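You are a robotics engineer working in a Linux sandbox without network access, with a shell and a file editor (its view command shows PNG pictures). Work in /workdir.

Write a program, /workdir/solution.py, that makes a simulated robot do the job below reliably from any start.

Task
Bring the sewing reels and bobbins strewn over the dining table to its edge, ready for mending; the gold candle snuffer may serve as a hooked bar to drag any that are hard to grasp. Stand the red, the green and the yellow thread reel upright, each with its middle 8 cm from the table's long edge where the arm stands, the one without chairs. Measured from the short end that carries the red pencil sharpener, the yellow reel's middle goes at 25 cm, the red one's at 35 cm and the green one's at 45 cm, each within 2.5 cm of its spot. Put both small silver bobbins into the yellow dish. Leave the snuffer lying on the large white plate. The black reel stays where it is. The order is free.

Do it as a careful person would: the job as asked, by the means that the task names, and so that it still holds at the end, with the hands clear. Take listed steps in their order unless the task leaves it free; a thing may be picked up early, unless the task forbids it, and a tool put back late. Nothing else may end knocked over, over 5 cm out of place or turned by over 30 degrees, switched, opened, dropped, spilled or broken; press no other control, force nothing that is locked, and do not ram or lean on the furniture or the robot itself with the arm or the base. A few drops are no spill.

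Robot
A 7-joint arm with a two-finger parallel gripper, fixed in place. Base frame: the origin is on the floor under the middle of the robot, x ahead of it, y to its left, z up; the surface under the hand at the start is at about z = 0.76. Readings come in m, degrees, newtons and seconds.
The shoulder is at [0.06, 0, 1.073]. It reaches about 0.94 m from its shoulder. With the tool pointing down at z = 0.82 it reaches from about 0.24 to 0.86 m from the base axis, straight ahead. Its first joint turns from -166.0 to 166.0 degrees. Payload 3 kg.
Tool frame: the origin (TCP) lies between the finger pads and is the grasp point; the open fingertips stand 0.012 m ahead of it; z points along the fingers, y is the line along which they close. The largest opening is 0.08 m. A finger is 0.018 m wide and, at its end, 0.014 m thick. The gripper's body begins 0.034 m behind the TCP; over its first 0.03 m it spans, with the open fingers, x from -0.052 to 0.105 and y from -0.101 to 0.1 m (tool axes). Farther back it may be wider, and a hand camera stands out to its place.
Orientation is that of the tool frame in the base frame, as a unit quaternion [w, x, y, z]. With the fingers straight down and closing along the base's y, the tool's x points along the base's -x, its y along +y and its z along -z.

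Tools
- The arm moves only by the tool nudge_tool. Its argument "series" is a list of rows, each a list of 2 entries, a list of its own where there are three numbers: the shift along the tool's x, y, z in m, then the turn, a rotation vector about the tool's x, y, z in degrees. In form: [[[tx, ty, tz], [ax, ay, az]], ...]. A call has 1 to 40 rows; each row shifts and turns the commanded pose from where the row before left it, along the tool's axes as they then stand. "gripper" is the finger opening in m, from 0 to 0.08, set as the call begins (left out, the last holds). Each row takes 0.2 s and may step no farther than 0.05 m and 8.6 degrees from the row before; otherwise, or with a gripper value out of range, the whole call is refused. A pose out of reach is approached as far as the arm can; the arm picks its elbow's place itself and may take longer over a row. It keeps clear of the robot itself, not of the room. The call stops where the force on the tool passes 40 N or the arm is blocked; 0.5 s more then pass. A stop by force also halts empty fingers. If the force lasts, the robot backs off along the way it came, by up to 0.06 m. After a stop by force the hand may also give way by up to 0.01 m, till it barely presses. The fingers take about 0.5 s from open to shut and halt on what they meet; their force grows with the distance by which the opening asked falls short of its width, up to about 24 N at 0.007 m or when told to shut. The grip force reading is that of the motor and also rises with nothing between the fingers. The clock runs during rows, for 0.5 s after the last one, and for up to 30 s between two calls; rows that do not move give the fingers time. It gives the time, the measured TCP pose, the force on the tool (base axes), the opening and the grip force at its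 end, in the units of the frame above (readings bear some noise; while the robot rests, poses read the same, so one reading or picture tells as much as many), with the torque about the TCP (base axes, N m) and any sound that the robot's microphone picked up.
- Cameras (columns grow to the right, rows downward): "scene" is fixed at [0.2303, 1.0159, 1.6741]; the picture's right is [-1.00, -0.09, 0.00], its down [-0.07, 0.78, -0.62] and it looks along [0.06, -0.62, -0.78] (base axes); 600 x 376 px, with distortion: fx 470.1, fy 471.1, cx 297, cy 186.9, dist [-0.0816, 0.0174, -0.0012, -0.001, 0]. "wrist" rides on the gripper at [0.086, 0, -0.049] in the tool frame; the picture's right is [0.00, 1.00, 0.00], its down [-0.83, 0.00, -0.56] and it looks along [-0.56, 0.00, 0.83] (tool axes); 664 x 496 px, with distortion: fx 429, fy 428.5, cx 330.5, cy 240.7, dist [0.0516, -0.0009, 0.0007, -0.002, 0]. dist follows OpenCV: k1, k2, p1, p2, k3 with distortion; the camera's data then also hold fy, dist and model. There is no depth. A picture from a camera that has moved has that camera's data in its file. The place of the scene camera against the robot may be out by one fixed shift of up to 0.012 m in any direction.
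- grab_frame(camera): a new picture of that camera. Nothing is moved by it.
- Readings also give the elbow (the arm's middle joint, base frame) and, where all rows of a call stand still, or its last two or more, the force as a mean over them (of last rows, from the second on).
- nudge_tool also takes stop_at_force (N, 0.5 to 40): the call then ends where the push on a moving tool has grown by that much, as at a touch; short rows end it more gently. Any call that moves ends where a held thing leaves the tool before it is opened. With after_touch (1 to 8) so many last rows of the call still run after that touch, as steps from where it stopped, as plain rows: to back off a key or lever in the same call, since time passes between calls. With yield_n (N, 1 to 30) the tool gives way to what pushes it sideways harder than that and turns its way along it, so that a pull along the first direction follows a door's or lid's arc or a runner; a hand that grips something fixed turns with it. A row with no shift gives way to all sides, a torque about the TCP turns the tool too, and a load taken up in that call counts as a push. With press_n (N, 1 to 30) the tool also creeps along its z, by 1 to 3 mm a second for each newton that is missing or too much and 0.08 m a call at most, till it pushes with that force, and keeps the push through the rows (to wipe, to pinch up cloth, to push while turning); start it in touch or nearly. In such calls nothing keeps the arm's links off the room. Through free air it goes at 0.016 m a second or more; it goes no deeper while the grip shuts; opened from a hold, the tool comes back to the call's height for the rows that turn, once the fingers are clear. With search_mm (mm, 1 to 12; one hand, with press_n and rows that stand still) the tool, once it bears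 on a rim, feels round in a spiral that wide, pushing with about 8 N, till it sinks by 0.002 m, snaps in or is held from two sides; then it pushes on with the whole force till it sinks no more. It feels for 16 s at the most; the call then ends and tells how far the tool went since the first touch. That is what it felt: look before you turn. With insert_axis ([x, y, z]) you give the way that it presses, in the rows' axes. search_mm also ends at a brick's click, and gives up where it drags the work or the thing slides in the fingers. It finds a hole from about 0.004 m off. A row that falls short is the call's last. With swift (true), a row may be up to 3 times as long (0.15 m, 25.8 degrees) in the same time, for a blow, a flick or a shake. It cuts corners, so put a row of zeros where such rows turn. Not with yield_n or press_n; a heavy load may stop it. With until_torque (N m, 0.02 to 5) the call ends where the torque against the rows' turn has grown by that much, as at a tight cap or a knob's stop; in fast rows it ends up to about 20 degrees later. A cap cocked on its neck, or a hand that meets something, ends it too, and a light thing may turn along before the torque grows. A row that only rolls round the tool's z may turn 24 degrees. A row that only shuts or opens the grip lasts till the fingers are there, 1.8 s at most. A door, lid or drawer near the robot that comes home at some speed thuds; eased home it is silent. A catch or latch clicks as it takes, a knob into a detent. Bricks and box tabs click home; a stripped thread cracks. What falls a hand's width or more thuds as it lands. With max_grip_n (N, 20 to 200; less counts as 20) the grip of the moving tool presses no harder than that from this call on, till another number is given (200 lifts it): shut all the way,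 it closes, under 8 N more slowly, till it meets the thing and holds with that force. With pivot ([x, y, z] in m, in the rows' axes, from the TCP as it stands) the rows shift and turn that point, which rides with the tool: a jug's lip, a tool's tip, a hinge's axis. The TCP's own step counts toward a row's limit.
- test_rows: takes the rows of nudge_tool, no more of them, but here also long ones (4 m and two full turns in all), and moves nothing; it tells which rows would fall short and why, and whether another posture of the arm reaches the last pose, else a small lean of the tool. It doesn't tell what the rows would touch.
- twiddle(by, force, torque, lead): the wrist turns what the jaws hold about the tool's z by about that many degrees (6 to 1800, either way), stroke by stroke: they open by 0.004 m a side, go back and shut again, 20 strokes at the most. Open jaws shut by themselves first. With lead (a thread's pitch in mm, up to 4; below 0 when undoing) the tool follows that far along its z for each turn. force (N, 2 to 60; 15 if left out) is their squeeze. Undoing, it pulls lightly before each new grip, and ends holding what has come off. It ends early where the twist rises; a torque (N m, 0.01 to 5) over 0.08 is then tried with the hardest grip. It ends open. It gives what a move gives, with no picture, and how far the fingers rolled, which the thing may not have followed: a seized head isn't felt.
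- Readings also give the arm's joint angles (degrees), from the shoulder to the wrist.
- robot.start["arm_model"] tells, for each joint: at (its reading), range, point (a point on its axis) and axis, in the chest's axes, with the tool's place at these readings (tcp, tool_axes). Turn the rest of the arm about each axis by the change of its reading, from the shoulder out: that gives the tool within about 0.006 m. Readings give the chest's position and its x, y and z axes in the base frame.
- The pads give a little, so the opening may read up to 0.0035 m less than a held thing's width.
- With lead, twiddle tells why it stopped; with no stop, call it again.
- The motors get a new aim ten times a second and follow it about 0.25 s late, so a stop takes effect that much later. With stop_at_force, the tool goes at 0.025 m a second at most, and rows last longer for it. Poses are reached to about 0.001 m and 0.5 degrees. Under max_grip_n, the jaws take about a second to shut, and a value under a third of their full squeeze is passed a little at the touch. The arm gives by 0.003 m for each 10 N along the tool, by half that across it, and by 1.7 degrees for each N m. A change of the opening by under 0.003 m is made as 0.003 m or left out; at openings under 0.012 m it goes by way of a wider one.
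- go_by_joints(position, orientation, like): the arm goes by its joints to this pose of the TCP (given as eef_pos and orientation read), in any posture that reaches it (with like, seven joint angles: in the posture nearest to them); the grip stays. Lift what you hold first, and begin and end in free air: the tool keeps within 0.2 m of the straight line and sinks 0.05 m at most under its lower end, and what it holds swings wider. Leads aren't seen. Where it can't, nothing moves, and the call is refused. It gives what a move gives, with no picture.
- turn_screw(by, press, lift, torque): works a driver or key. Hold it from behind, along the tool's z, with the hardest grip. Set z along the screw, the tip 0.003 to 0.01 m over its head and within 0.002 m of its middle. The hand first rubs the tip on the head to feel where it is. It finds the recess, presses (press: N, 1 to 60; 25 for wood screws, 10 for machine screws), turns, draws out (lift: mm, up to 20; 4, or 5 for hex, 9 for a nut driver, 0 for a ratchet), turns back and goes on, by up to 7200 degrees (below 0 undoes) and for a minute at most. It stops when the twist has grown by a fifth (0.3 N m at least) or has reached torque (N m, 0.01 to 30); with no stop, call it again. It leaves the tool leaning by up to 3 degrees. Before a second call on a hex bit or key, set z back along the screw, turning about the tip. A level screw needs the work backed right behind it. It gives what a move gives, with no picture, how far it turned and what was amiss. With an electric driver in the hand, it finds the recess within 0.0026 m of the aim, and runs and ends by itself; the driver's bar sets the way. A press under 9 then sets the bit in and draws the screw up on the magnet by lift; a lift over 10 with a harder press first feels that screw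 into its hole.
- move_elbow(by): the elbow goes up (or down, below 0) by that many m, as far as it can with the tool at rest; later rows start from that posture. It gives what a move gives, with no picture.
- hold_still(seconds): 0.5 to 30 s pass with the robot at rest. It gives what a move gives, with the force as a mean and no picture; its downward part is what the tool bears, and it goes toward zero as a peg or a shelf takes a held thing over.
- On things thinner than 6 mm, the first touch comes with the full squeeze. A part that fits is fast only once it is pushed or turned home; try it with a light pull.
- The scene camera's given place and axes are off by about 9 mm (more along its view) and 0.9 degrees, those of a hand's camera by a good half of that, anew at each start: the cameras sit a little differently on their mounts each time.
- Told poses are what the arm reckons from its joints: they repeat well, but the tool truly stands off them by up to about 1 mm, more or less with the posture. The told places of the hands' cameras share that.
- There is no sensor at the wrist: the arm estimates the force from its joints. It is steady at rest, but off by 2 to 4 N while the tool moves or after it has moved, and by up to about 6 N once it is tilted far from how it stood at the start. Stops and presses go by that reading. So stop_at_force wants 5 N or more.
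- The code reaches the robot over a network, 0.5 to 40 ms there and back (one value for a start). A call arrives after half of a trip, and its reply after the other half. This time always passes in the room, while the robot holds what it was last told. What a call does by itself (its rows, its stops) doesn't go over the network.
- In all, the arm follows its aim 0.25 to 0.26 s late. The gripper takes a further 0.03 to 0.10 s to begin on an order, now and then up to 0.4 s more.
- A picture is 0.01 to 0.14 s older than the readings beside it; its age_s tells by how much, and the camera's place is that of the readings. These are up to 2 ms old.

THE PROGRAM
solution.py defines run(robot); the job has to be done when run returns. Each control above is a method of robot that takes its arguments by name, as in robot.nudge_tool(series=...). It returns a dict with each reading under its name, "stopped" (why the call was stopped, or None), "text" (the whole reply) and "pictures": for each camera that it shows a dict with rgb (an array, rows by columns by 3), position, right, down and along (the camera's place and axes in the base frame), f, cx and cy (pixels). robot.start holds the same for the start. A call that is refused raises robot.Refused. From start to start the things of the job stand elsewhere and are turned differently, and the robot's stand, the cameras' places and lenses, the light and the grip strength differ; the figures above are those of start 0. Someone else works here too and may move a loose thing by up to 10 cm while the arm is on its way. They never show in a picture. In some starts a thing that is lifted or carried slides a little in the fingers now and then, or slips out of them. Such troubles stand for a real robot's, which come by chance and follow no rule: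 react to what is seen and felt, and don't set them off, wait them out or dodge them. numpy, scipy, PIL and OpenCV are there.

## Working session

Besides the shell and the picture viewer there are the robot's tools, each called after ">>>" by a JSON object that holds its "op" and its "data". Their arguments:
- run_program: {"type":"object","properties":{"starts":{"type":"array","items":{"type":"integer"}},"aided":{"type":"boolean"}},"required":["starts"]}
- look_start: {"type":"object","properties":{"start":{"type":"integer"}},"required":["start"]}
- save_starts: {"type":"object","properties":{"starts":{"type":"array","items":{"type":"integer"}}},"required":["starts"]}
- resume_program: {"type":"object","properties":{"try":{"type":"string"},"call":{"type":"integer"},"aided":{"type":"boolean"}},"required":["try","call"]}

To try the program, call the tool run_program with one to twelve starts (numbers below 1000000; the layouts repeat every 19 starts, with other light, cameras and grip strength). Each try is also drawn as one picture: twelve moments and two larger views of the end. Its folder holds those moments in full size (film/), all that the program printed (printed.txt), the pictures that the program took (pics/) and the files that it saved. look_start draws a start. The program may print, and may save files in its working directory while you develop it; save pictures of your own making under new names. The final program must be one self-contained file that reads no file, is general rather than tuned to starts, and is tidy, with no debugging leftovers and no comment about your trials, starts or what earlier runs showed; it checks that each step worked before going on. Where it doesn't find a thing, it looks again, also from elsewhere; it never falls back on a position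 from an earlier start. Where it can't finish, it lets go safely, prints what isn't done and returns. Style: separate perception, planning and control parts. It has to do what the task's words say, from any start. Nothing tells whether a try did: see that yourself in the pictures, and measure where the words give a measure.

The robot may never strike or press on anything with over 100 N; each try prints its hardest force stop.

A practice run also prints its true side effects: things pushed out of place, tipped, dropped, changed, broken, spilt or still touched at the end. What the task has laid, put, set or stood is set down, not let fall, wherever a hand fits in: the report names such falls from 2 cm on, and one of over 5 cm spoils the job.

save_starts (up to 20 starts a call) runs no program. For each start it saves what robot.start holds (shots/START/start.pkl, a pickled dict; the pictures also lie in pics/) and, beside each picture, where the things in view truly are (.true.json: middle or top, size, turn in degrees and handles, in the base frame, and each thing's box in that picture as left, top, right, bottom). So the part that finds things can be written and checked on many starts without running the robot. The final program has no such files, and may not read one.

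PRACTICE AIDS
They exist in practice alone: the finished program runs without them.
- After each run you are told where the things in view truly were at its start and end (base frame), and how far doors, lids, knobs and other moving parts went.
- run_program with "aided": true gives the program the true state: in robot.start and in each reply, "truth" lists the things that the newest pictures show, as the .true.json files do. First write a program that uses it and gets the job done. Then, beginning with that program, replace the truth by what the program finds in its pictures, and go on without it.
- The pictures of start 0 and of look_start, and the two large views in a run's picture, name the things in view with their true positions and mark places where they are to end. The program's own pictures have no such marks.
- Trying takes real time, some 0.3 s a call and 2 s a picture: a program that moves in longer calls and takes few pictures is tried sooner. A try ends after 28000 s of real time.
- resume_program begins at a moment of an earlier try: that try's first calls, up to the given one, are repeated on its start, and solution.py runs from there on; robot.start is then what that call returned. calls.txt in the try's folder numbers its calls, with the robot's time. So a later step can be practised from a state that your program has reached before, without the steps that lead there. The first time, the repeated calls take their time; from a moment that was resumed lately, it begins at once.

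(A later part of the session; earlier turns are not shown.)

```bash
cd /workdir && cat src/c_planning.py src/d_control.py
```

```text
# ======================================================================================
# Planning
# ======================================================================================

# The arm: its two long links, the bends of their joints' zeros, and the wrist's offset from the TCP.
SHOULDER = np.array([0.06, 0.0, 1.073])
UPPER_ARM, FOREARM, SHOULDER_ZERO, ELBOW_ZERO = 0.3266, 0.3928, 14.6, 26.8
WRIST_BACK, WRIST_ASIDE = 0.2094, 0.088
FULL_STRETCH, EASY_STRETCH = 0.716, 0.69
# The post of the stand rises to the left behind the arm.
MAX_AZIMUTH = 103.0
FINGERS_DOWN = np.diag([-1.0, 1.0, -1.0])

TRAVEL_HEIGHT, HOVER_DISTANCE, NEAR_DISTANCE = 0.19, 0.12, 0.042
CARRY_CLEARANCE = 0.028
# A lying reel is taken at the first pitch and set down at the second; it settles upright from there.
TIPPED_PITCH, RIGHTED_PITCH, RIGHTING_OFFSET = -20.0, 56.0, 0.011
# A stroke of this length over the snuffer's handle rolls it by nearly a quarter of a turn.
ROLLING_STROKE = 0.022

# Points on the front and the back of the gripper's body, in tool axes.
BODY = np.array([(x, y, BODY_FRONT) for x in np.linspace(-0.052, 0.105, 12) for y in np.linspace(-0.101, 0.101, 15)
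                 if x < 0.036 or abs(y) < 0.03]
                + [(-0.052, y, z) for z in np.linspace(-0.05, -0.23, 10) for y in np.linspace(-0.101, 0.101, 15)
                   if z > -0.12 or abs(y) < 0.05])


@dataclass(frozen=True)
class Pose:
    """A pose of the TCP. Unturned, the fingers point down and the camera is on the side of -x.

    A pitch above 0 raises the camera's side.
    """
    at: np.ndarray
    yaw: float
    pitch: float = 0.0
    roll: float = 0.0

    @staticmethod
    def of(at, axes):
        turn, roll, pitch = Rotation.from_matrix(FINGERS_DOWN @ axes).as_euler("ZXY", degrees=True)
        return Pose(np.array(at, float), -turn, pitch, roll)

    @cached_property
    def axes(self):
        return FINGERS_DOWN @ Rotation.from_euler("ZXY", [-self.yaw, self.roll, self.pitch], degrees=True).as_matrix()

    def points(self, local):
        return self.at + local @ self.axes.T

    def moved(self, shift):
        return replace(self, at=self.at + shift)

    def backed(self, distance):
        return self.moved(-distance * self.axes[:, 2])

    def at_least(self, height):
        return self.moved(max(TABLE_Z + height - self.at[2], 0.0) * UP)

    @property
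    def twist(self):
        """How far the hand is turned against the arm."""
        return wrap(self.yaw - azimuth(self.at), -135.0)

    @cached_property
    def wrist(self):
        """The wrist's place from the shoulder."""
        fingers = self.axes[:, 2]
        flange = self.at - WRIST_BACK * fingers - SHOULDER
        return flange - WRIST_ASIDE * unit(flange - (flange @ fingers) * fingers)

    @property
    def stretch(self):
        return float(np.linalg.norm(self.wrist))

    def reachable(self, stretch=FULL_STRETCH):
        return (self.stretch < stretch and -105 < self.twist < 195 and apart(self.at, SHOULDER) > 0.23
                and max(azimuth(self.at), bearing(self.wrist)) < MAX_AZIMUTH + 5)

    def posture(self):
        """Joint angles near those that reach this pose with the elbow up."""
        span = min(self.stretch, UPPER_ARM + FOREARM - 1e-4)
        bend = math.acos((span ** 2 - UPPER_ARM ** 2 - FOREARM ** 2) / (2 * UPPER_ARM * FOREARM))
        rise = math.acos((span ** 2 + UPPER_ARM ** 2 - FOREARM ** 2) / (2 * UPPER_ARM * span))
        shoulder = math.degrees(math.acos(self.wrist[2] / self.stretch) - rise) - SHOULDER_ZERO
        elbow, swing, fingers = math.degrees(bend) + ELBOW_ZERO, bearing(self.wrist), self.axes[:, 2]
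        lean = math.degrees(math.atan2(fingers @ heading(swing), -fingers[2]))
        return [swing, shoulder, 0.0, elbow, 0.0, 180.0 - lean - shoulder - elbow, -self.twist]


@dataclass(frozen=True)
class Grasp:
    """A pose for the hand, the opening on the way there, and the thing's width between the fingers."""
    pose: Pose
    gap: float
    width: float
    underside: np.ndarray
    station: float = 0.0


def azimuth(place):
    return bearing(place - SHOULDER)


def cheapest(options, wanted):
    """The choice with the least cost among (cost, choice) pairs."""
    best = min(options, key=lambda option: option[0], default=None)
    if best is None:
        raise Trouble(f"there is no {wanted} within reach")
    return best[1]


def within_reach(pose):
    """The pose, drawn into the range where the arm moves freely, with its twist kept."""
    swing, radius = min(azimuth(pose.at), MAX_AZIMUTH), max(apart(pose.at, SHOULDER), 0.25)
    while True:
        at = np.array([*(SHOULDER + radius * heading(swing))[:2], pose.at[2]])
        drawn = replace(pose, at=at, yaw=swing + np.clip(pose.twist, -100.0, 190.0))
        if drawn.stretch < EASY_STRETCH + 0.015 or radius < 0.3:
            return drawn
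        radius -= 0.005


def view_pose(place, twist, distance, pitch=0.0):
    """A pose from which the hand camera looks at a place on the table."""
    pose = Pose(at_height(place, 0.015), azimuth(place) + twist, pitch)
    return within_reach(pose.moved(-pose.axes @ (CAMERA_AT + distance * CAMERA_ALONG)).at_least(TRAVEL_HEIGHT))


def survey_poses(edge):
    """Views of the table in front of the arm from many sides, from the left to the right and back."""
    stations = [(0.0, 0.16, 20), (0.25, 0.15, -50), (0.52, 0.15, -20), (0.3, 0.45, 0), (-0.1, 0.45, 0),
                (-0.25, 0.16, 50), (-0.45, 0.42, 0), (-0.6, 0.15, 10),
                (-0.35, 0.12, 130), (0.0, 0.12, 160), (0.3, 0.14, 110), (0.1, 0.2, -90)]
    return [view_pose(edge.place(along, inward), twist, 0.4) for along, inward, twist in stations]


def search_poses(table, last_place):
    """Views round the place where a thing was last, then of all of the table that is in reach."""
    poses = [view_pose(last_place, twist, distance) for twist, distance in ((0, 0.33), (70, 0.4), (-70, 0.4))]
    grid = [table.place(along, inward) for along in np.arange(0.1, 1.5, 0.25) for inward in (0.12, 0.42)]
    grid = sorted((place for place in grid if apart(place, SHOULDER) < 1.0), key=lambda place: apart(place, last_place))
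    return poses + [view_pose(place, twist, 0.36) for twist in (-30, 60) for place in grid]


def finger_points(gap, margin=0.0):
    """Points on the outer ends of both fingers, with a margin round them, in tool axes."""
    half, outer = FINGER_WIDTH / 2 + margin, FINGER_THICKNESS + margin
    return np.array([(x, side * (gap / 2 + y), z) for side in (-1, 1) for x in (-half, 0.0, half)
                     for y, z in ((0.0, FINGER_TIP), (outer / 2, FINGER_TIP), (outer, FINGER_TIP), (outer + 0.015, -0.02))])


def crowding(pose, gap, ground):
    """A cost for how far the hand would touch, or come near, what stands round it."""
    def overlap(local):
        return np.maximum(ground.depth_of(pose.points(local)), 0.0)

    body = overlap(BODY + [0.0, 0.0, 0.004])
    return (2000 * overlap(finger_points(gap, 0.002)).max() + 2000 * overlap(finger_points(gap, 0.012)).mean()
            + 300 * body.max() + 3000 * body.mean())


def strain(pose):
    """A cost for poses that twist the wrist far or stretch the arm out."""
    return 0.01 * abs(pose.twist) + 800 * max(pose.stretch - EASY_STRETCH, 0.0)


def repetition(pose, tried):
    """A cost for grasping much as in the poses that were tried in vain."""
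    return 20 * sum(apart(pose.at, other.at) < 0.012 and abs(wrap(pose.yaw - other.yaw)) < 35 for other in tried)


def disc_points(radius):
    return np.vstack([np.zeros(3), radius * heading(np.arange(0.0, 360.0, 30.0))])


def spool_grasp(thing, yaw, gap, offset):
    """The grasp of a reel or bobbin, `offset` towards the camera's side from its middle."""
    shape = shape_of(thing.kind)
    if shape is BOBBIN:
        pose = Pose(at_height(thing.place, FINGER_TIP + 0.004), yaw)
    elif thing.lying is None:
        pose = Pose(at_height(thing.place, 0.028), yaw)
    else:
        pose, offset = Pose(at_height(thing.place, 0.0165), yaw, TIPPED_PITCH), RIGHTING_OFFSET
    pose = pose.moved(-offset * heading(yaw))
    underside = np.vstack([middle + disc_points(radius + 0.008) for middle, radius, _ in thing.cylinders()])
    return Grasp(pose, gap, 2 * shape.radius, (underside - pose.at) @ pose.axes)


def plan_spool_grasp(thing, ground, offset, tried):
    """The freest grasp of a reel or bobbin; `tried` holds poses that were tried in vain."""
    if thing.lying is None:
        yaws = azimuth(thing.place) + np.arange(-100, 191, 10)
    else:
        yaws = thing.lying + np.array([0, 180] if thing.kind in SPOTS else [0, 90, 180, 270])
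    grasps = [spool_grasp(thing, yaw, 2 * shape_of(thing.kind).radius + room, offset)
              for yaw in yaws for room in (0.026, 0.012)]
    return cheapest(((crowding(grasp.pose, grasp.gap, ground) + strain(grasp.pose) - 200 * grasp.gap
                      + repetition(grasp.pose, tried), grasp)
                     for grasp in grasps if grasp.pose.reachable()), f"grasp of the {NAMES[thing.kind]}")


def plan_reel_stand(grasp, spot, ground):
    """The pose that sets a reel, held upright, down on its spot or as near to it as there is room."""
    options = []
    for shift in square_grid(0.008, 0.008) @ np.eye(2, 3):
        place = spot + shift
        if ground.depth_of(place + disc_points(REEL.radius + 0.002) + 0.008 * UP).max() < 0:
            for twist in range(-100, 191, 10):
                pose = Pose(at_height(place, grasp.pose.at[2] - TABLE_Z), azimuth(place) + twist)
                if pose.reachable():
                    options.append((crowding(pose, grasp.width + 0.016, ground) + strain(pose)
                                    + 1500 * np.linalg.norm(shift), pose))
    return cheapest(options, "free spot for the reel")


def free_places(table, near, spots):
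    """Places along the table's edge, off the reels' spots, each with a cost for the way there."""
    places = [table.place(along, inward) for along in np.arange(0.12, 1.2, 0.03) for inward in np.arange(0.06, 0.28, 0.03)]
    return [(10 * apart(place, near) + 3 * sum(apart(place, spot) < 0.045 for spot in spots), place) for place in places]


def plan_parking(grasp, ground, spots):
    """The pose that sets a held thing down as it was taken, with room round it and off the reels' spots."""
    height = grasp.pose.at[2] - grasp.pose.points(grasp.underside)[:, 2].min()
    options = []
    for (cost, place), twist in product(free_places(ground.table, grasp.pose.at, spots), range(-60, 121, 30)):
        pose = replace(grasp.pose, at=at_height(place, height), yaw=azimuth(place) + twist)
        footprint = pose.points(grasp.underside)
        if (pose.reachable(EASY_STRETCH - 0.03) and ground.is_bare(footprint)
                and min(np.linalg.norm(footprint - spot, axis=1).min() for spot in spots) > 0.025):
            cramped = sum(not ground.is_bare(footprint[:, None] + disc_points(room)) for room in (0.012, 0.03))
            options.append((cost + 5 * cramped + strain(pose) + crowding(pose, grasp.gap, ground), pose))
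    return cheapest(options, "free place")


def plan_righting(grasp, ground, spots):
    """The pose that sets a reel, taken lying, down on one end."""
    tilt = math.radians(90 - (RIGHTED_PITCH - TIPPED_PITCH))
    height = (REEL.length / 2 + RIGHTING_OFFSET) * math.cos(tilt) + (REEL.radius + 0.0035) * math.sin(tilt)
    options = []
    for cost, place in free_places(ground.table, grasp.pose.at, spots):
        if ground.is_bare(place + np.vstack([disc_points(0.015), disc_points(0.03)])):
            for twist in (-30, 0, 30):
                pose = Pose(at_height(place, height), azimuth(place) + twist, RIGHTED_PITCH)
                if pose.reachable(EASY_STRETCH - 0.03):
                    options.append((cost + crowding(pose, grasp.gap, ground) + strain(pose), pose))
    return cheapest(options, "room to right the reel")


def plan_dish_drop(side, contents, dish, ground):
    """The pose that sets a bobbin down in the dish, to one side and away from what is in it.

    The fingers stay high enough in the bowl to open without wedging in it.
    """
    options = []
    for twist in range(-100, 191, 10):
        yaw = azimuth(dish.place) + twist
        pose = Pose(at_height(dish.place + side * 0.0075 * heading(yaw), 0.024 + FINGER_TIP), yaw)
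        if pose.reachable():
            options.append((1500 * side * heading(yaw) @ contents + crowding(pose, 0.025, ground) + strain(pose), pose))
    return cheapest(options, "way into the dish")


def snuffer_frame(snuffer):
    """The origin and axes of a snuffer pose, with x along the handle towards the bell."""
    turn = Rotation.from_euler("ZY", [math.radians(snuffer[2]), -math.atan(snuffer[4])])
    return at_height(snuffer, HANDLE_RADIUS + snuffer[3]), turn.as_matrix()


def plan_snuffer_grasp(snuffer, ground, tried):
    """The best grasp across the snuffer's handle or rod; the hand leans where it has to reach far."""
    outline = np.linspace(HANDLE_END - 0.008, BELL_AT + 0.022, 24)
    outline = snuffer_axis(snuffer, outline) - np.interp(outline, *ROD_RISE, left=0.0)[:, None] * UP - HANDLE_RADIUS * UP
    underside = np.vstack([outline + side * 0.015 * heading(snuffer[2] + 90) for side in (-1, 0, 1)])
    options = []
    for flip, pitch, roll in product((0, 180), range(-15, 41, 5), range(-27, 28, 3)):
        turned = Pose(np.zeros(3), snuffer[2] + flip, pitch, roll)
        fingers = turned.axes[:, 2]
        for station in (-0.104, -0.095, -0.085, -0.07, -0.055, -0.04, -0.01, 0.005, 0.02, 0.035, 0.055, 0.064):
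            width = 2 * (HANDLE_RADIUS if station < ROD_START else ROD_RADIUS)
            gap, point = width + 0.016, snuffer_axis(snuffer, [station])[0]
            support = TABLE_Z + max(snuffer[3] + snuffer[4] * station, 0.0)
            tips = np.array([(x, y, FINGER_TIP) for x in (-0.009, 0.009) for y in (-gap / 2 - 0.014, gap / 2 + 0.014)])
            short = (support + 0.0015 - turned.points(tips)[:, 2].min() - point[2]) / -fingers[2]
            pose = turned.moved(point - short * fingers)
            overlap = FINGER_TIP - short + 0.009 * abs(math.tan(math.radians(pitch)))
            if (overlap > 0.004 and pose.reachable() and pose.backed(HOVER_DISTANCE).reachable()
                    and pose.points(BODY)[:, 2].min() > TABLE_Z + 0.006):
                cost = (10 * (station < -0.075) + 100 * abs(station + 0.03) + 4 * (width < 0.01)
                        + 0.3 * abs(pitch) + 0.6 * abs(roll) + strain(pose) + repetition(pose, tried))
                options.append((cost, Grasp(pose, gap, width, (underside - pose.at) @ pose.axes, station)))
    options = sorted(options, key=lambda option: option[0])[:600]
    return cheapest(((cost + crowding(grasp.pose, grasp.gap, ground), grasp) for cost, grasp in options),
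                    "grasp of the snuffer")


def plan_snuffer_rest(grasp, snuffer, plate, ground):
    """The pose that lays the held snuffer down with its bell in the plate and its handle on the rim."""
    origin, axes = snuffer_frame(snuffer)
    options = []
    for angle in range(0, 360, 10):
        new_origin, new_axes = snuffer_frame([*(plate.place - 0.025 * heading(angle))[:2], angle, 0.0154, -0.061])
        turn = new_axes @ axes.T
        pose = Pose.of(new_origin + turn @ (grasp.pose.at - origin), turn @ grasp.pose.axes)
        if pose.reachable():
            in_the_way = max(ground.depth_of(pose.points(grasp.underside)).max(), 0.0)
            options.append((0.03 * abs(pose.twist - grasp.pose.twist) + 0.3 * max(bearing(pose.wrist) - 95, 0.0)
                            + strain(pose) + 1000 * in_the_way + crowding(pose, grasp.gap, ground), pose))
    return cheapest(options, "way onto the plate")


def plan_snuffer_roll(snuffer, side, ground):
    """The two ends of a stroke of the shut fingertips that rolls the snuffer upright; None without room for it."""
    stroke = -side * heading(snuffer[2] + 90)
    lane = snuffer_axis(snuffer, np.arange(HANDLE_END, BELL_AT + 0.02, 0.008))
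    if snuffer[3] > 0.008 or not ground.is_bare(lane[:, None] + np.linspace(0.0, 0.03, 6)[:, None] * stroke):
        return None
    touch = at_height(snuffer_axis(snuffer, [-0.085])[0] - 0.005 * stroke, 2 * HANDLE_RADIUS + FINGER_TIP)
    poses = [Pose(touch, snuffer[2] + flip) for flip in (0, 180)]
    pose = min((pose for pose in poses if pose.reachable(EASY_STRETCH)), key=strain, default=None)
    return pose and (pose, pose.moved(ROLLING_STROKE * stroke))


def sweep(places, start, goal, step=0.025):
    """Poses along a line of places, turning evenly from the start's orientation to the goal's."""
    lengths = np.concatenate([[0.0], np.cumsum(np.linalg.norm(np.diff(places, axis=0), axis=1) + 1e-6)])
    first, last = (np.array([pose.twist + azimuth(pose.at), pose.pitch, pose.roll]) for pose in (start, goal))
    count = math.ceil(max(lengths[-1] / step, np.abs(last - first).sum() / 7))
    return [Pose(np.array([np.interp(part * lengths[-1], lengths, axis) for axis in np.transpose(places)]),
                 *(first + part * (last - first))) for part in np.arange(1, count + 1) / count]


def plan_carry(start, goal, grasp, ground):
    """The way for a held thing, over the table and clear of what stands on it, to above its goal."""
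    across = unit(np.cross(UP, goal.at - start.at))
    load = np.vstack([grasp.underside, finger_points(grasp.width, 0.008), BODY + [0.0, 0.0, -0.015]])
    options = []
    for aside in np.arange(-0.2, 0.21, 0.05):
        places = np.array([start.at, (start.at + goal.at) / 2 + aside * across, goal.at])
        places[:, 2] = start.at[2]
        path = sweep(places, start, goal, 0.01)
        rise = max(max(ground.depth_of(pose.points(load)).max() for pose in path) + CARRY_CLEARANCE,
                   goal.at[2] + 0.015 - start.at[2], 0.0)
        places += min(rise, 0.12) * UP
        path = sweep(places, start, goal)
        overhang = max(0.06 - ground.table.coordinates(places[1])[1], 0.0)
        if all(pose.reachable(FULL_STRETCH + 0.002) for pose in path):
            options.append((rise + 0.08 * abs(aside) + overhang, [replace(start, at=places[0])] + path))
    return cheapest(options, "way to carry it")


# ======================================================================================
# Control
# ======================================================================================

class Arm:
    """Moves the arm and the fingers, and raises Trouble where a move does not end as it should."""

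    def __init__(self, robot):
        self.robot, self.reading = robot, robot.start
        self.pose = self.measured()
        self.shut = self.holding = False

    @property
    def gap(self):
        return self.reading["finger_gap"]

    def measured(self):
        w, x, y, z = self.reading["orientation"]
        return Pose.of(self.reading["eef_pos"], Rotation.from_quat([x, y, z, w]).as_matrix())

    def view(self, mount):
        return View(self.robot.grab_frame(camera="wrist")["pictures"]["wrist"], mount, self.gap)

    def call(self, control, goal, **arguments):
        """Runs one control of the robot. Tells whether it was stopped by a touch that was felt for."""
        try:
            self.reading = getattr(self.robot, control)(**arguments)
        except self.robot.Refused as refusal:
            raise Trouble(f"a move was refused: {refusal}") from refusal
        stopped, reached = self.reading["stopped"], self.measured()
        turned = Rotation.from_matrix(reached.axes.T @ goal.axes).magnitude()
        arrived = not stopped and np.linalg.norm(reached.at - goal.at) < 0.005 and turned < math.radians(3)
        self.pose = goal if arrived else reached
        if self.holding and self.gap < 0.001:
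            self.holding = False
            raise Trouble("it slipped out of the fingers")
        if not arrived and not (stopped and "stop_at_force" in arguments):
            raise Trouble(stopped or "the arm fell short of its goal")
        return not arrived

    def follow(self, path, **options):
        for first in range(0, len(path), 40):
            part = path[first:first + 40]
            rows = [[((pose.at - before.at) @ before.axes).tolist(),
                     Rotation.from_matrix(before.axes.T @ pose.axes).as_rotvec(degrees=True).tolist()]
                    for before, pose in zip([self.pose] + part, part)]
            if self.call("nudge_tool", part[-1], series=rows, **options):
                return True
        return False

    def move_straight(self, goal, step=0.03, **options):
        return self.follow(sweep(np.array([self.pose.at, goal.at]), self.pose, goal, step), **options)

    def feel_towards(self, goal, slack):
        """Moves gently until a firm touch. Tells whether the hand came within `slack` of the goal."""
        for _ in range(3):
            self.move_straight(goal, 0.005, stop_at_force=6)
            if np.linalg.norm(self.pose.at - goal.at) < slack:
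                return True
        return False

    def rise(self):
        """Draws the hand back along the fingers and up to where it may travel."""
        if self.pose.at[2] < TABLE_Z + 0.07:
            self.move_straight(self.pose.backed(0.045), 0.02)
        if self.pose.at[2] < TABLE_Z + TRAVEL_HEIGHT - 0.005:
            self.move_straight(within_reach(self.pose.at_least(TRAVEL_HEIGHT)), 0.04)

    def travel(self, goal):
        """Takes the empty hand to a pose, by a way above all that stands on the table."""
        self.rise()
        above = goal if goal.at[2] > TABLE_Z + TRAVEL_HEIGHT - 0.001 else within_reach(goal.at_least(TRAVEL_HEIGHT))
        x, y, z, w = Rotation.from_matrix(above.axes).as_quat().tolist()
        self.call("go_by_joints", above, position=above.at.tolist(), orientation=[w, x, y, z],
                  like=[float(angle) for angle in above.posture()])
        if above is not goal:
            self.move_straight(goal)

    def carry(self, path):
        """Lifts the held thing and takes it along a path, keeping the elbow up on the way."""
        self.move_straight(path[0], 0.015)
        for first in range(1, len(path), 14):
            self.follow(path[first:first + 14])
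            if abs(self.reading["joint angles"][2]) > 25:
                self.call("move_elbow", self.pose, by=0.2)

    def open(self, gap):
        self.shut = self.holding = False
        if abs(self.gap - gap) > 0.002:
            self.follow([self.pose] * 3, gripper=float(gap))

    def grip(self, width):
        """Shuts the fingers and checks that a thing of this width is between them."""
        self.shut = True
        self.follow([self.pose] * 3, gripper=0.0)
        if not max(width - 0.006, 0.001) < self.gap < width + 0.003:
            raise Trouble("the fingers did not close on it")
        self.holding = True

    def set_down(self, goal, press, slack):
        """Lowers the held thing to a pose and feels on for its support, by `press` at most."""
        self.move_straight(goal.moved(min(0.018, self.pose.at[2] - goal.at[2]) * UP), 0.015)
        if not self.feel_towards(goal.moved(-press * UP), press + slack):
            self.move_straight(self.pose.moved(0.02 * UP), 0.01)
            raise Trouble("something is in the way under it")


    def stroke(self, start, end):
        """Lays the shut fingertips on a thing at one pose and draws them, lightly pressed, to the other."""
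        self.travel(start.backed(HOVER_DISTANCE))
        self.open(0.0)
        self.move_straight(start.backed(0.02))
        if not self.feel_towards(start.backed(-0.004), 0.012):
            raise Trouble("something is in the way of the fingertips")
        self.move_straight(self.pose.moved(end.at - start.at), 0.0015, press_n=5)
        self.pose = self.measured()
        self.rise()
```

```bash
cd /workdir && cat src/e_job.py; cat dev/tail.py; cat dev/mkdrop.sh; cat dev/ed.py
```

```text
# ======================================================================================
# The job
# ======================================================================================

class Job:
    """Each part of the job looks whether it is done, and takes one step towards that if it isn't."""
    ROUNDS, STEPS, ATTEMPTS = 4, 10, 8

    def __init__(self, robot):
        self.arm, self.first_pictures = Arm(robot), robot.start["pictures"]
        self.mount = np.zeros(6)
        self.scene = self.spots = self.grasp = None
        self.last_places, self.tried = {}, []
        self.handled, self.rightings = False, 0

    def do(self):
        """Goes through the parts until a whole round finds nothing to move. Returns what isn't done."""
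        self.survey()
        parts = {"both bobbins in the dish": self.gather_bobbins,
                 "the three reels on their spots": self.stand_reels,
                 "the snuffer on the plate": self.lay_snuffer}
        for _ in range(self.ROUNDS):
            self.handled = False
            reasons = {name: self.pursue(part) for name, part in parts.items()}
            if not self.handled:
                break
        return [f"{name} ({reason})" for name, reason in reasons.items() if reason]

    def pursue(self, part):
        """Repeats a part until it finds itself done. Returns the reason where that doesn't come about."""
        reason = "it does not stay as it is put"
        for _ in range(self.STEPS):
            try:
                if part():
                    return None
            except NotFound as trouble:
                return str(trouble)
            except Trouble as trouble:
                reason = str(trouble)
                self.let_go()
                with suppress(Trouble):
                    self.look(view_pose(self.arm.pose.at, 0, 0.33))
        return reason

    def let_go(self):
        """Sets down whatever is held, on a free place if it can, and takes the hand clear."""
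        if self.arm.holding:
            with suppress(Trouble):
                ground = self.scene.ground()
                goal = plan_parking(self.grasp, ground, self.spots.values())
                self.arm.carry(plan_carry(self.arm.pose, goal, self.grasp, ground))
        if self.arm.holding:
            with suppress(Trouble):
                self.arm.feel_towards(replace(self.arm.pose, at=at_height(self.arm.pose.at, FINGER_TIP)), 0.002)
        with suppress(Trouble):
            if self.arm.shut and self.arm.gap > 0.001:
                self.arm.open(min(self.arm.gap + 0.01, MAX_GAP))
            self.arm.rise()

    # Looking

    def survey(self):
        """Finds the table, learns how the hand camera sits, and maps what is on the table."""
        edge = self.find_edge()
        views = self.views_from(survey_poses(edge))
        table = self.find_corner(views, find_long_edge(views, SHOULDER) or edge)
        kinds = [kind for kind in KINDS if kind != "snuffer"]
        self.mount[:] = calibrate_mount([sighting for view in views for sighting in find_things(view, table, kinds)
                                         if sighting.lying is None])
        # From outside the table its side shows under the edge, so only views from inside count.
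        edge = find_long_edge([view for view in views if table.coordinates(view.origin)[1] > 0.02], SHOULDER)
        table = (edge and find_short_end(views, edge, -np.sign(table.along @ edge.along))) or table
        self.spots = {colour: table.place(along - EDGE_ROUNDING, SPOT_INSET - EDGE_ROUNDING)
                      for colour, along in SPOTS.items()}
        self.scene = Scene(table)
        for view in views:
            self.scene.absorb(view)
        for view in views:
            self.scene.carve(view)

    def view_from(self, pose):
        self.arm.rise()
        self.arm.open(MAX_GAP)
        self.arm.travel(pose)
        return self.arm.view(self.mount)

    def views_from(self, poses):
        views = []
        for pose in poses:
            with suppress(Trouble):
                views.append(self.view_from(pose))
        return views

    def find_edge(self):
        """The table's long edge, roughly, from the first pictures or else from a look around."""
        views = [View(picture, gap=self.arm.gap if camera == "wrist" else None)
                 for camera, picture in self.first_pictures.items()]
        if edge := find_long_edge(views, SHOULDER):
            return edge
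        around = SHOULDER + 0.45 * heading(azimuth(self.arm.pose.at) + np.array([35, 0, -35, -70]))
        if edge := find_long_edge(views + self.views_from(view_pose(place, 0, 0.45) for place in around), SHOULDER):
            return edge
        raise NotFound("the table's edge was not found")

    def find_corner(self, views, edge):
        """The Table that starts at the end with the pencil sharpener. Adds the views that it takes."""
        for twist, side in product((0, 40), (-1, 1)):
            if not find_short_end(views, edge, side):
                views += self.views_from([view_pose(edge.place(side * 0.85, 0.15), side * twist, 0.45, -10)])
            if table := find_short_end(views, edge, side):
                views += self.views_from([view_pose(table.place(0.05, 0.55), 15 + side * twist, 0.45, -12)])
                if any(shows_sharpener(view, table) for view in views):
                    return table
        raise NotFound("the table's end with the pencil sharpener was not found")

    def look(self, pose=None, kinds=KINDS):
        """Takes a view, from a pose or from where the hand is, into the scene."""
        view = self.view_from(pose) if pose else self.arm.view(self.mount)
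        self.scene.absorb(view, kinds)
        self.scene.carve(view)
        return view

    def find(self, kind):
        """The likeliest thing of a kind; where none is known, it is searched for."""
        if not self.scene.of_kind(kind):
            for pose in search_poses(self.scene.table, self.last_places.get(kind, self.spots["green"])):
                with suppress(Trouble):
                    self.look(pose)
                if self.scene.of_kind(kind):
                    break
            else:
                raise NotFound(f"the {NAMES[kind]} was not found")
        thing = self.scene.of_kind(kind)[0]
        self.last_places[kind] = thing.place
        return thing

    def inspect(self, kind, twist=0, distance=0.27, pitch=0.0):
        """A thing of a kind, freshly seen from near by."""
        for attempt in range(self.ATTEMPTS):
            thing = self.find(kind)
            view = self.look(view_pose(thing.place, twist + (0, 45, -45, 90)[attempt % 4], distance, pitch))
            if not thing.seen_in(view):
                self.scene.forget(thing)
            if seen := self.scene.seen_in(view, kind):
                return seen
        raise Trouble(f"the {NAMES[kind]} could not be made out")

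    def locate_snuffer(self):
        """The snuffer, its pose and the side it has fallen over to, once two views agree on them."""
        for twist in (35, 50, 20, 65):
            other_view = self.inspect("snuffer", twist).sighting.view
            thing = self.inspect("snuffer", -twist)
            pose = triangulate_snuffer(thing.sighting, other_view)
            if pose is not None:
                return thing, pose, snuffer_side([other_view, thing.sighting.view], pose)
        raise Trouble("the snuffer could not be made out")

    # Handling

    def hover(self, grasp):
        """Looks from above a grasp. Until it succeeds, a grasp counts as one that was tried in vain."""
        self.tried.append(grasp.pose)
        self.arm.travel(grasp.pose.backed(HOVER_DISTANCE))
        self.arm.open(grasp.gap)
        return self.look()

    def take(self, thing, grasp, still_there):
        """Closes in on a grasp and grips. Returns False where the thing moves or the hand is blocked."""
        self.arm.move_straight(grasp.pose.backed(NEAR_DISTANCE))
        if still_there(self.look()):
            self.handled = True
            if self.arm.feel_towards(grasp.pose, 0.003):
                self.scene.forget(thing)
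                self.arm.grip(grasp.width)
                self.grasp, self.tried = grasp, []
                return True
        self.arm.move_straight(grasp.pose.backed(HOVER_DISTANCE))
        return False

    def pick_spool(self, kind, offset=0.0):
        """Grips a reel or bobbin where it is now, and returns it."""
        def still_there(view, tolerance=0.004):
            return thing.is_as(planned, tolerance) if thing.seen_in(view) else shows_spool_at(view, planned)

        for _ in range(self.ATTEMPTS):
            thing = self.inspect(kind)
            planned, grasp = replace(thing), plan_spool_grasp(thing, self.scene.ground(thing), offset, self.tried)
            if still_there(self.hover(grasp), 0.006):
                planned, grasp = replace(thing), spool_grasp(thing, grasp.pose.yaw, grasp.gap, offset)
                if self.take(thing, grasp, still_there):
                    return thing
        raise Trouble(f"the {NAMES[kind]} could not be grasped")

    def pick_snuffer(self, thing, pose):
        """Grips the snuffer if it still lies in this pose, and tells whether it did."""
        others = self.scene.of_kind("snuffer")
        grasp = plan_snuffer_grasp(pose, self.scene.ground(*others), self.tried)
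        still_there = partial(shows_snuffer_at, pose=pose, station=grasp.station)
        if not (still_there(self.hover(grasp)) and self.take(thing, grasp, still_there)):
            return False
        self.scene.forget(*self.scene.of_kind("snuffer"))
        return True

    def bring_over(self, vessel, held_kind, plan_goal):
        """Carries the held thing over the dish or the plate, following that if it is moved."""
        for _ in range(self.ATTEMPTS):
            place, goal = vessel.place, plan_goal(vessel, self.scene.ground(vessel))
            self.arm.carry(plan_carry(self.arm.pose, goal, self.grasp, self.scene.ground()))
            view = self.look(kinds=[kind for kind in KINDS if kind != held_kind])
            seen = self.scene.seen_in(view, vessel.kind)
            if seen and seen is not vessel:
                self.scene.forget(vessel)
            elif not seen and vessel_fill(view, vessel.kind, place) < 0.55:
                break
            vessel = seen or vessel
            if apart(vessel.place, place) < 0.006:
                return goal.moved(vessel.place - place)
        raise Trouble(f"the {vessel.kind} is not where it was")

    def release(self, gap):
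        self.arm.open(gap)
        self.arm.rise()

    # The parts

    def gather_bobbins(self):
        dish = self.inspect("dish", distance=0.22, pitch=25.0)
        count, contents = dish_contents(dish.sighting.view, dish.place)
        if count == 2:
            return True
        side = -1 if count else 1
        self.pick_spool("bobbin", side * 0.004)
        goal = self.bring_over(dish, "bobbin", partial(plan_dish_drop, side, contents))
        self.arm.set_down(goal, 0.0, 0.012)
        self.release(self.arm.gap + 0.0057)
        return False

    def stand_reels(self):
        def in_place(reel):
            return reel.lying is None and apart(reel.place, self.spots[reel.kind]) < SPOT_TOLERANCE

        def room_on_spot(colour):
            return min(apart(self.spots[colour], reel.place) for reel in reels if reel.kind != colour)

        reels = [self.find(colour) for colour in SPOTS]
        waiting = [reel.kind for reel in reels if not in_place(reel)]
        if not waiting:
            return all(in_place(self.inspect(colour)) for colour in SPOTS)
        colour = max(waiting, key=room_on_spot)
        lying = self.pick_spool(colour).lying is not None
        ground = self.scene.ground()
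        if lying or room_on_spot(colour) < 0.035:
            goal = (plan_righting if lying else plan_parking)(self.grasp, ground, self.spots.values())
        else:
            goal = plan_reel_stand(self.grasp, self.spots[colour], ground)
        self.arm.carry(plan_carry(self.arm.pose, goal, self.grasp, ground))
        self.arm.set_down(goal, 0.008, 0.016)
        self.scene.add(colour, goal.at)
        self.release(self.grasp.width + 0.016)
        self.inspect(colour)
        return False

    def right_snuffer(self, thing, pose, side):
        """Rolls the snuffer upright where it lies, or else moves it to where there is room for that."""
        self.rightings, self.handled = self.rightings + 1, True
        if stroke := plan_snuffer_roll(pose, side, self.scene.ground(*self.scene.of_kind("snuffer"))):
            self.arm.stroke(*stroke)
        elif self.pick_snuffer(thing, pose):
            ground = self.scene.ground()
            goal = plan_parking(self.grasp, ground, self.spots.values())
            self.arm.carry(plan_carry(self.arm.pose, goal, self.grasp, ground))
            self.arm.set_down(goal, 0.004, 0.016)
            self.last_places["snuffer"] = goal.at
            self.release(self.grasp.gap)

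    def lay_snuffer(self):
        plate = self.inspect("plate", distance=0.33)
        thing, pose, side = self.locate_snuffer()
        if side and self.rightings < self.ATTEMPTS:
            self.right_snuffer(thing, pose, side)
            return False
        bell = snuffer_axis(pose, [BELL_AT])[0]
        if apart(pose, plate.place) < 0.05 and apart(bell, plate.place) < PLATE_RADIUS - BELL_RADIUS:
            return True
        if self.pick_snuffer(thing, pose):
            goal = self.bring_over(plate, "snuffer", partial(plan_snuffer_rest, self.grasp, pose))
            # Pressing on the end of the handle would lever the bell up over the plate's rim.
            self.arm.set_down(goal, 0.002 if self.grasp.station < -0.06 else 0.01, 0.02)
            self.last_places["snuffer"] = goal.at
            self.release(self.grasp.gap)
        return False


def run(robot):
    job = Job(robot)
    try:
        undone = job.do()
    except Trouble as trouble:
        undone = [f"the whole job ({trouble})"]
    job.let_go()
    for part in undone:
        print("Not done:", part)
    if not undone:
        print("Done: the reels stand on their spots, the bobbins are in the dish, the snuffer is on the plate.")


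# ---- development only ----
import pickle, time, traceback
np.set_printoptions(suppress=True, precision=3, linewidth=200)
_F = open('dbg.txt', 'w'); _PICS = []; _JOB = []
def _log(*a):
    t = _JOB[0].arm.reading['time_s'] if _JOB else 0
    _F.write('%6.1f ' % t + ' '.join(map(str, a)) + '\n'); _F.flush()
def _fmt(x):
    if isinstance(x, Pose): return 'Pose(%s yaw%.0f tw%.0f p%.0f r%.0f st%.3f)' % (x.at, x.yaw, x.twist, x.pitch, x.roll, x.stretch)
    if isinstance(x, Grasp): return 'Grasp(%s gap%.3f s%.3f)' % (_fmt(x.pose), x.gap, x.station)
    if isinstance(x, Thing): return '%s%s%s/%.1f' % (x.kind, x.place[:2], '' if x.lying is None else '@%.0f' % x.lying, x.trust)
    if isinstance(x, list) and x and isinstance(x[0], Pose): return 'path%d z%.3f mid%s' % (len(x), x[0].at[2], x[len(x) // 2].at)
    if isinstance(x, tuple): return ' '.join(map(_fmt, x))
    return str(x)
def _wrap(name):
    f = globals()[name]
    def g(*a, **k):
        t = time.process_time(); r = f(*a, **k); _log('  ', name, _fmt(r), '%.1fs' % (time.process_time() - t)); return r
    globals()[name] = g
for _n in ['plan_spool_grasp', 'plan_reel_stand', 'plan_parking', 'plan_righting', 'plan_dish_drop', 'plan_snuffer_grasp', 'plan_snuffer_rest', 'plan_carry', 'calibrate_mount', 'dish_contents', 'triangulate_snuffer', 'shows_snuffer_at', 'snuffer_side', 'shows_spool_at', 'plan_snuffer_roll']: _wrap(_n)
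def _init(self, *a):
    Exception.__init__(self, *a); _log('TROUBLE', *a, _JOB[0].arm.reading['eef_pos'], _JOB[0].arm.reading['joint angles'], _JOB[0].arm.gap, [f.name for f in traceback.extract_stack()[-7:-1]])
Trouble.__init__ = _init
def _view(self, mount):
    p = dict(self.robot.grab_frame(camera='wrist')['pictures']['wrist']); v = View(p, mount, self.gap); v.n = len(_PICS)
    p['rgb'] = cv2.imencode('.jpg', p['rgb'], [cv2.IMWRITE_JPEG_QUALITY, 98, cv2.IMWRITE_JPEG_SAMPLING_FACTOR, cv2.IMWRITE_JPEG_SAMPLING_FACTOR_444])[1]; p.update(gap=self.gap, tag='/'.join(f.name for f in traceback.extract_stack()[-6:-1]), t=self.reading['time_s'], tcp=self.pose.at); _PICS.append(p)
    return v
Arm.view = _view
_absorb = Scene.absorb
def _abs(self, view, kinds=KINDS):
    _absorb(self, view, kinds)
    _log('pic', view.n, traceback.extract_stack()[-3].name, ' '.join(_fmt(t) + '(%.2f)' % t.sighting.score for t in self.things if t.seen_in(view)))
Scene.absorb = _abs
_call = Arm.call
def _c(self, control, goal, **k):
    r = _call(self, control, goal, **k)
    if r or control == 'move_elbow' or 'stop_at_force' in k or k.get('gripper') == 0 or abs(self.reading['joint angles'][2]) > 25:
        _log('     ', control, 'touch' if r else '', 'z%.4f goal%.4f' % (self.reading['eef_pos'][2], goal.at[2]), 'gap', self.gap, 'j3', self.reading['joint angles'][2])
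    return r
Arm.call = _c
_jinit = Job.__init__
def _ji(self, robot): _jinit(self, robot); _JOB.append(self)
Job.__init__ = _ji
_run = run
def run(robot):
    try: _run(robot)
    except Exception: _log(traceback.format_exc()); raise
    finally:
        j = _JOB[0]; pickle.dump(_PICS, open('log.pkl', 'wb'))
        if j.scene:
            _log('table', j.scene.table, 'spots', j.spots); _log('end', *map(_fmt, j.scene.things), 'pics', len(_PICS))
            pickle.dump(dict(mount=j.mount, table=vars(j.scene.table), heights=j.scene.relief.heights), open('state.pkl', 'wb'))
#!/bin/bash
# mkdrop.sh "['lay_snuffer']" "{'snuffer':3}" : dev build that drops things on purpose
cd /workdir; sed "s/= MODE/= $1/; s/(DROPS)/($2)/" dev/drop.py > /tmp/drop.py; dev/build.sh -s dev/tail.py /tmp/drop.py
def sub(p,a,b):
    s=open(p).read(); assert s.count(a)==1,(p,a,s.count(a)); open(p,'w').write(s.replace(a,b))
def between(p,a,b,new):
    s=open(p).read(); i=s.index(a); j=s.index(b,i); open(p,'w').write(s[:i]+new+s[j:])
A,B,C,D,E=['/workdir/src/'+n+'.py' for n in 'a_head b_perception c_planning d_control e_job'.split()]
```

```bash
cd /workdir && cat dev/drop.py; cat dev/build.sh; cat dev/show.sh; cat dev/t_snuf.py; cat dev/data.py; ls /tmp/mount.pkl; ls runs; ls runs/014_start6
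```

```text
# ---- development only: drops held things on purpose to practise the recoveries ----
import random
_MODE = MODE
_carry = Arm.carry; _LEFT = dict(DROPS); _N = [0]
def _truth(names=('candle snuffer', 'reel of thread', 'bobbin', 'long lighter', 'sweet dish')):
    return ' '.join('%s%s@%.0f' % (t['name'][:6], t['centre'], t.get('yaw', 0)) for t in _JOB[0].arm.robot.grab_frame(camera='scene').get('truth', []) if t['name'] in names)
def _dropping(self, path):
    kind = 'bobbin' if 0.017 < self.gap < 0.0215 else 'reel' if self.gap > 0.0215 else 'snuffer'
    callers = [f.name for f in traceback.extract_stack()]
    plain = abs(path[-1].pitch - self.pose.pitch) < 30 and 'right_snuffer' not in callers and 'let_go' not in callers
    if _LEFT.get(kind, 0) > 0 and plain:
        _LEFT[kind] -= 1; _N[0] += 1
        rnd = random.Random(int(1e5 * _JOB[0].arm.robot.start['pictures']['wrist']['f']) + _N[0])
        k = max(1, int(len(path) * rnd.uniform(0.1, 0.4 if kind == 'snuffer' else 0.7))) + 1
        path = [p.moved(0.015 * (kind == 'reel') * UP) for p in path]; self.move_straight(path[0], 0.015)
        if k > 1: self.follow(path[1:k])
        _log('DROP', kind, self.pose.at); self.holding = False
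        self.follow(path[k:k + 2], gripper=self.gap + 0.01)
        self.follow([self.pose] * 2, gripper=0.0)
        _log('TRUTH', _truth())
        raise Trouble('it slipped out of the fingers')
    _carry(self, path)
Arm.carry = _dropping
for _part in ('gather_bobbins', 'stand_reels', 'lay_snuffer'):
    if _part not in _MODE: setattr(Job, _part, lambda self: True)
Job.ROUNDS, Job.STEPS, Job.ATTEMPTS = 1, 14, 4
_view0 = Arm.view
def _limited(self, mount):
    if len(_PICS) > 110: raise RuntimeError('picture budget of the drop test used up')
    return _view0(self, mount)
Arm.view = _limited
#!/bin/bash
# build.sh [-s] [extra]: joins src/*.py into dev/sol.py; with -s also into solution.py, with an optional development tail
cd /workdir; cat src/*.py > dev/sol.py
if [ "$1" = "-s" ]; then shift; cat src/*.py "$@" > solution.py; fi
#!/bin/bash
# show.sh <run prefix> : the events of the tries, without routine lines
for d in /workdir/runs/$1*; do echo $d; sed -n '/_grasp/,$p' $d/dbg.txt | grep -v "plan_carry\| pic \|nudge_tool  z\|True\|slipped.*_dropping\| table \|go_by_joints  z" | cut -c1-${2:-150} | head -${3:-45}; done
import sys,time; sys.path.insert(0,'/workdir/dev')
from data import *; from truth import frame; from sol import *
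np.set_printoptions(suppress=True,precision=2,linewidth=200)
from multiprocessing import Pool
cv2.setNumThreads(1)
MO=pickle.load(open('/tmp/mount.pkl','rb'))
def one(d):
    L=load(d); c0,u,v=frame(start_of(d)); T=Table(np.array([*c0,.76]),np.array([*u,0]),np.array([*v,0])); out=[]; prev=None
    for i,q in enumerate(L):
        if q['tag'] not in('survey','final','after loss') and 'snuffer' not in q['tag'] or q['tag'].split()[0] in('held','down','at'): continue
        V=View(q,MO[d][0],q['gap']); t0=time.time()
        def wanted(p):
            a,b=T.coordinates(p); return (a>0)&(b>0)&(b<.9)&(np.linalg.norm(p-V.origin,axis=-1)<.65)
        S=find_snuffer(V,wanted); dt=time.time()-t0
        t=[t for t in q['truth'] if t['name']=='candle snuffer']
        def err(p,a):
            e=np.array(p[:2])-t[0]['centre'][:2]; return np.array([1000*e@heading(t[0]['yaw'])[:2],1000*e@heading(t[0]['yaw']+90)[:2],wrap(a-t[0]['yaw'])])
        hit=False
        for s in S:
            if t and apart(s.place,t[0]['centre'])<.04: out.append(('hit',q['tag'],d[-7:],i,s.score,err(s.place,s.lying),dt)); hit=s
            else: out.append(('false',q['tag'],d[-7:],i,s.score,s.pixel))
        if t:
            p=np.array([*t[0]['centre'][:2],t[0]['yaw'],0,0])
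            if not hit and all(V.shows(x,.01) and wanted(x) for x in snuffer_axis(p,[-.06,.1])): out.append(('miss',q['tag'],d[-7:],i,fit_snuffer([V],p)[1]))
            if q['tag'] in('hover snuffer','near snuffer'):
                f,sc=fit_snuffer([V],p); out.append(('check',q['tag'],d[-7:],i,sc,err(f,f[2])))
                f,sc=fit_snuffer([V],p+[*(.03*heading(p[2]+90)[:2]),0,0,0]); out.append(('off',q['tag'],d[-7:],i,sc,err(f,f[2])))
            if hit and (q['tag']=='snuffer view'==L[i-1]['tag'] or q['tag']=='final' and prev is not None):
                f=triangulate_snuffer(hit,prev)
                if f is None: out.append(('miss','tri'+q['tag'],d[-7:],i,0)); prev=V; continue
                sc=min(match_snuffer(x,[f])[0] for x in(V,prev)); out.append(('tri',q['tag'],d[-7:],i,sc,np.array([*err(f,f[2]),1000*f[3],100*f[4]])))
        prev=V
    return out
R=sum(Pool(2).map(one,logs()),[])
import collections
G=collections.defaultdict(list)
for r in R: G[r[:2]].append(r)
for k,v in sorted(G.items()):
    if k[0] in('miss','false'): print(k,len(v),[(r[2],r[3],round(r[4],2)) for r in v[:10]])
    else: print(k,len(v),'score',np.percentile([r[4] for r in v],[0,50,100]),'err',np.percentile([r[5] for r in v],[0,50,100],axis=0).T.round(1).tolist())
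print(np.percentile([r[6] for r in R if r[0]=='hit'],[50,100]))

import pickle,glob,cv2,numpy as np,os
def logs(pat='runs/00[678]_*'):
    return sorted(os.path.dirname(f) for f in glob.glob('/workdir/'+pat+'/log.pkl'))
def load(d):
    L=pickle.load(open(d+'/log.pkl','rb'))
    for q in L: q['rgb']=cv2.imdecode(q['rgb'],1)
    return L
def start_of(d): return int(d.split('start')[-1])
/tmp/mount.pkl
002_start1
003_start0
004_start0
005_start0
006_start16
006_start5
007_start0
007_start13
007_start35
007_start9
008_start1
008_start10
008_start11
008_start12
008_start14
008_start17
008_start2
008_start3
008_start4
008_start6
008_start7
008_start8
009_start19
010_start20
010_start21
010_start22
010_start23
010_start24
010_start25
010_start26
010_start27
011_start23
012_start23
013_start3
013_start6
014_start15
014_start6
calls.txt
dbg.txt
film
film.png
log.pkl
pics
printed.txt
solution.py
state.pkl
```

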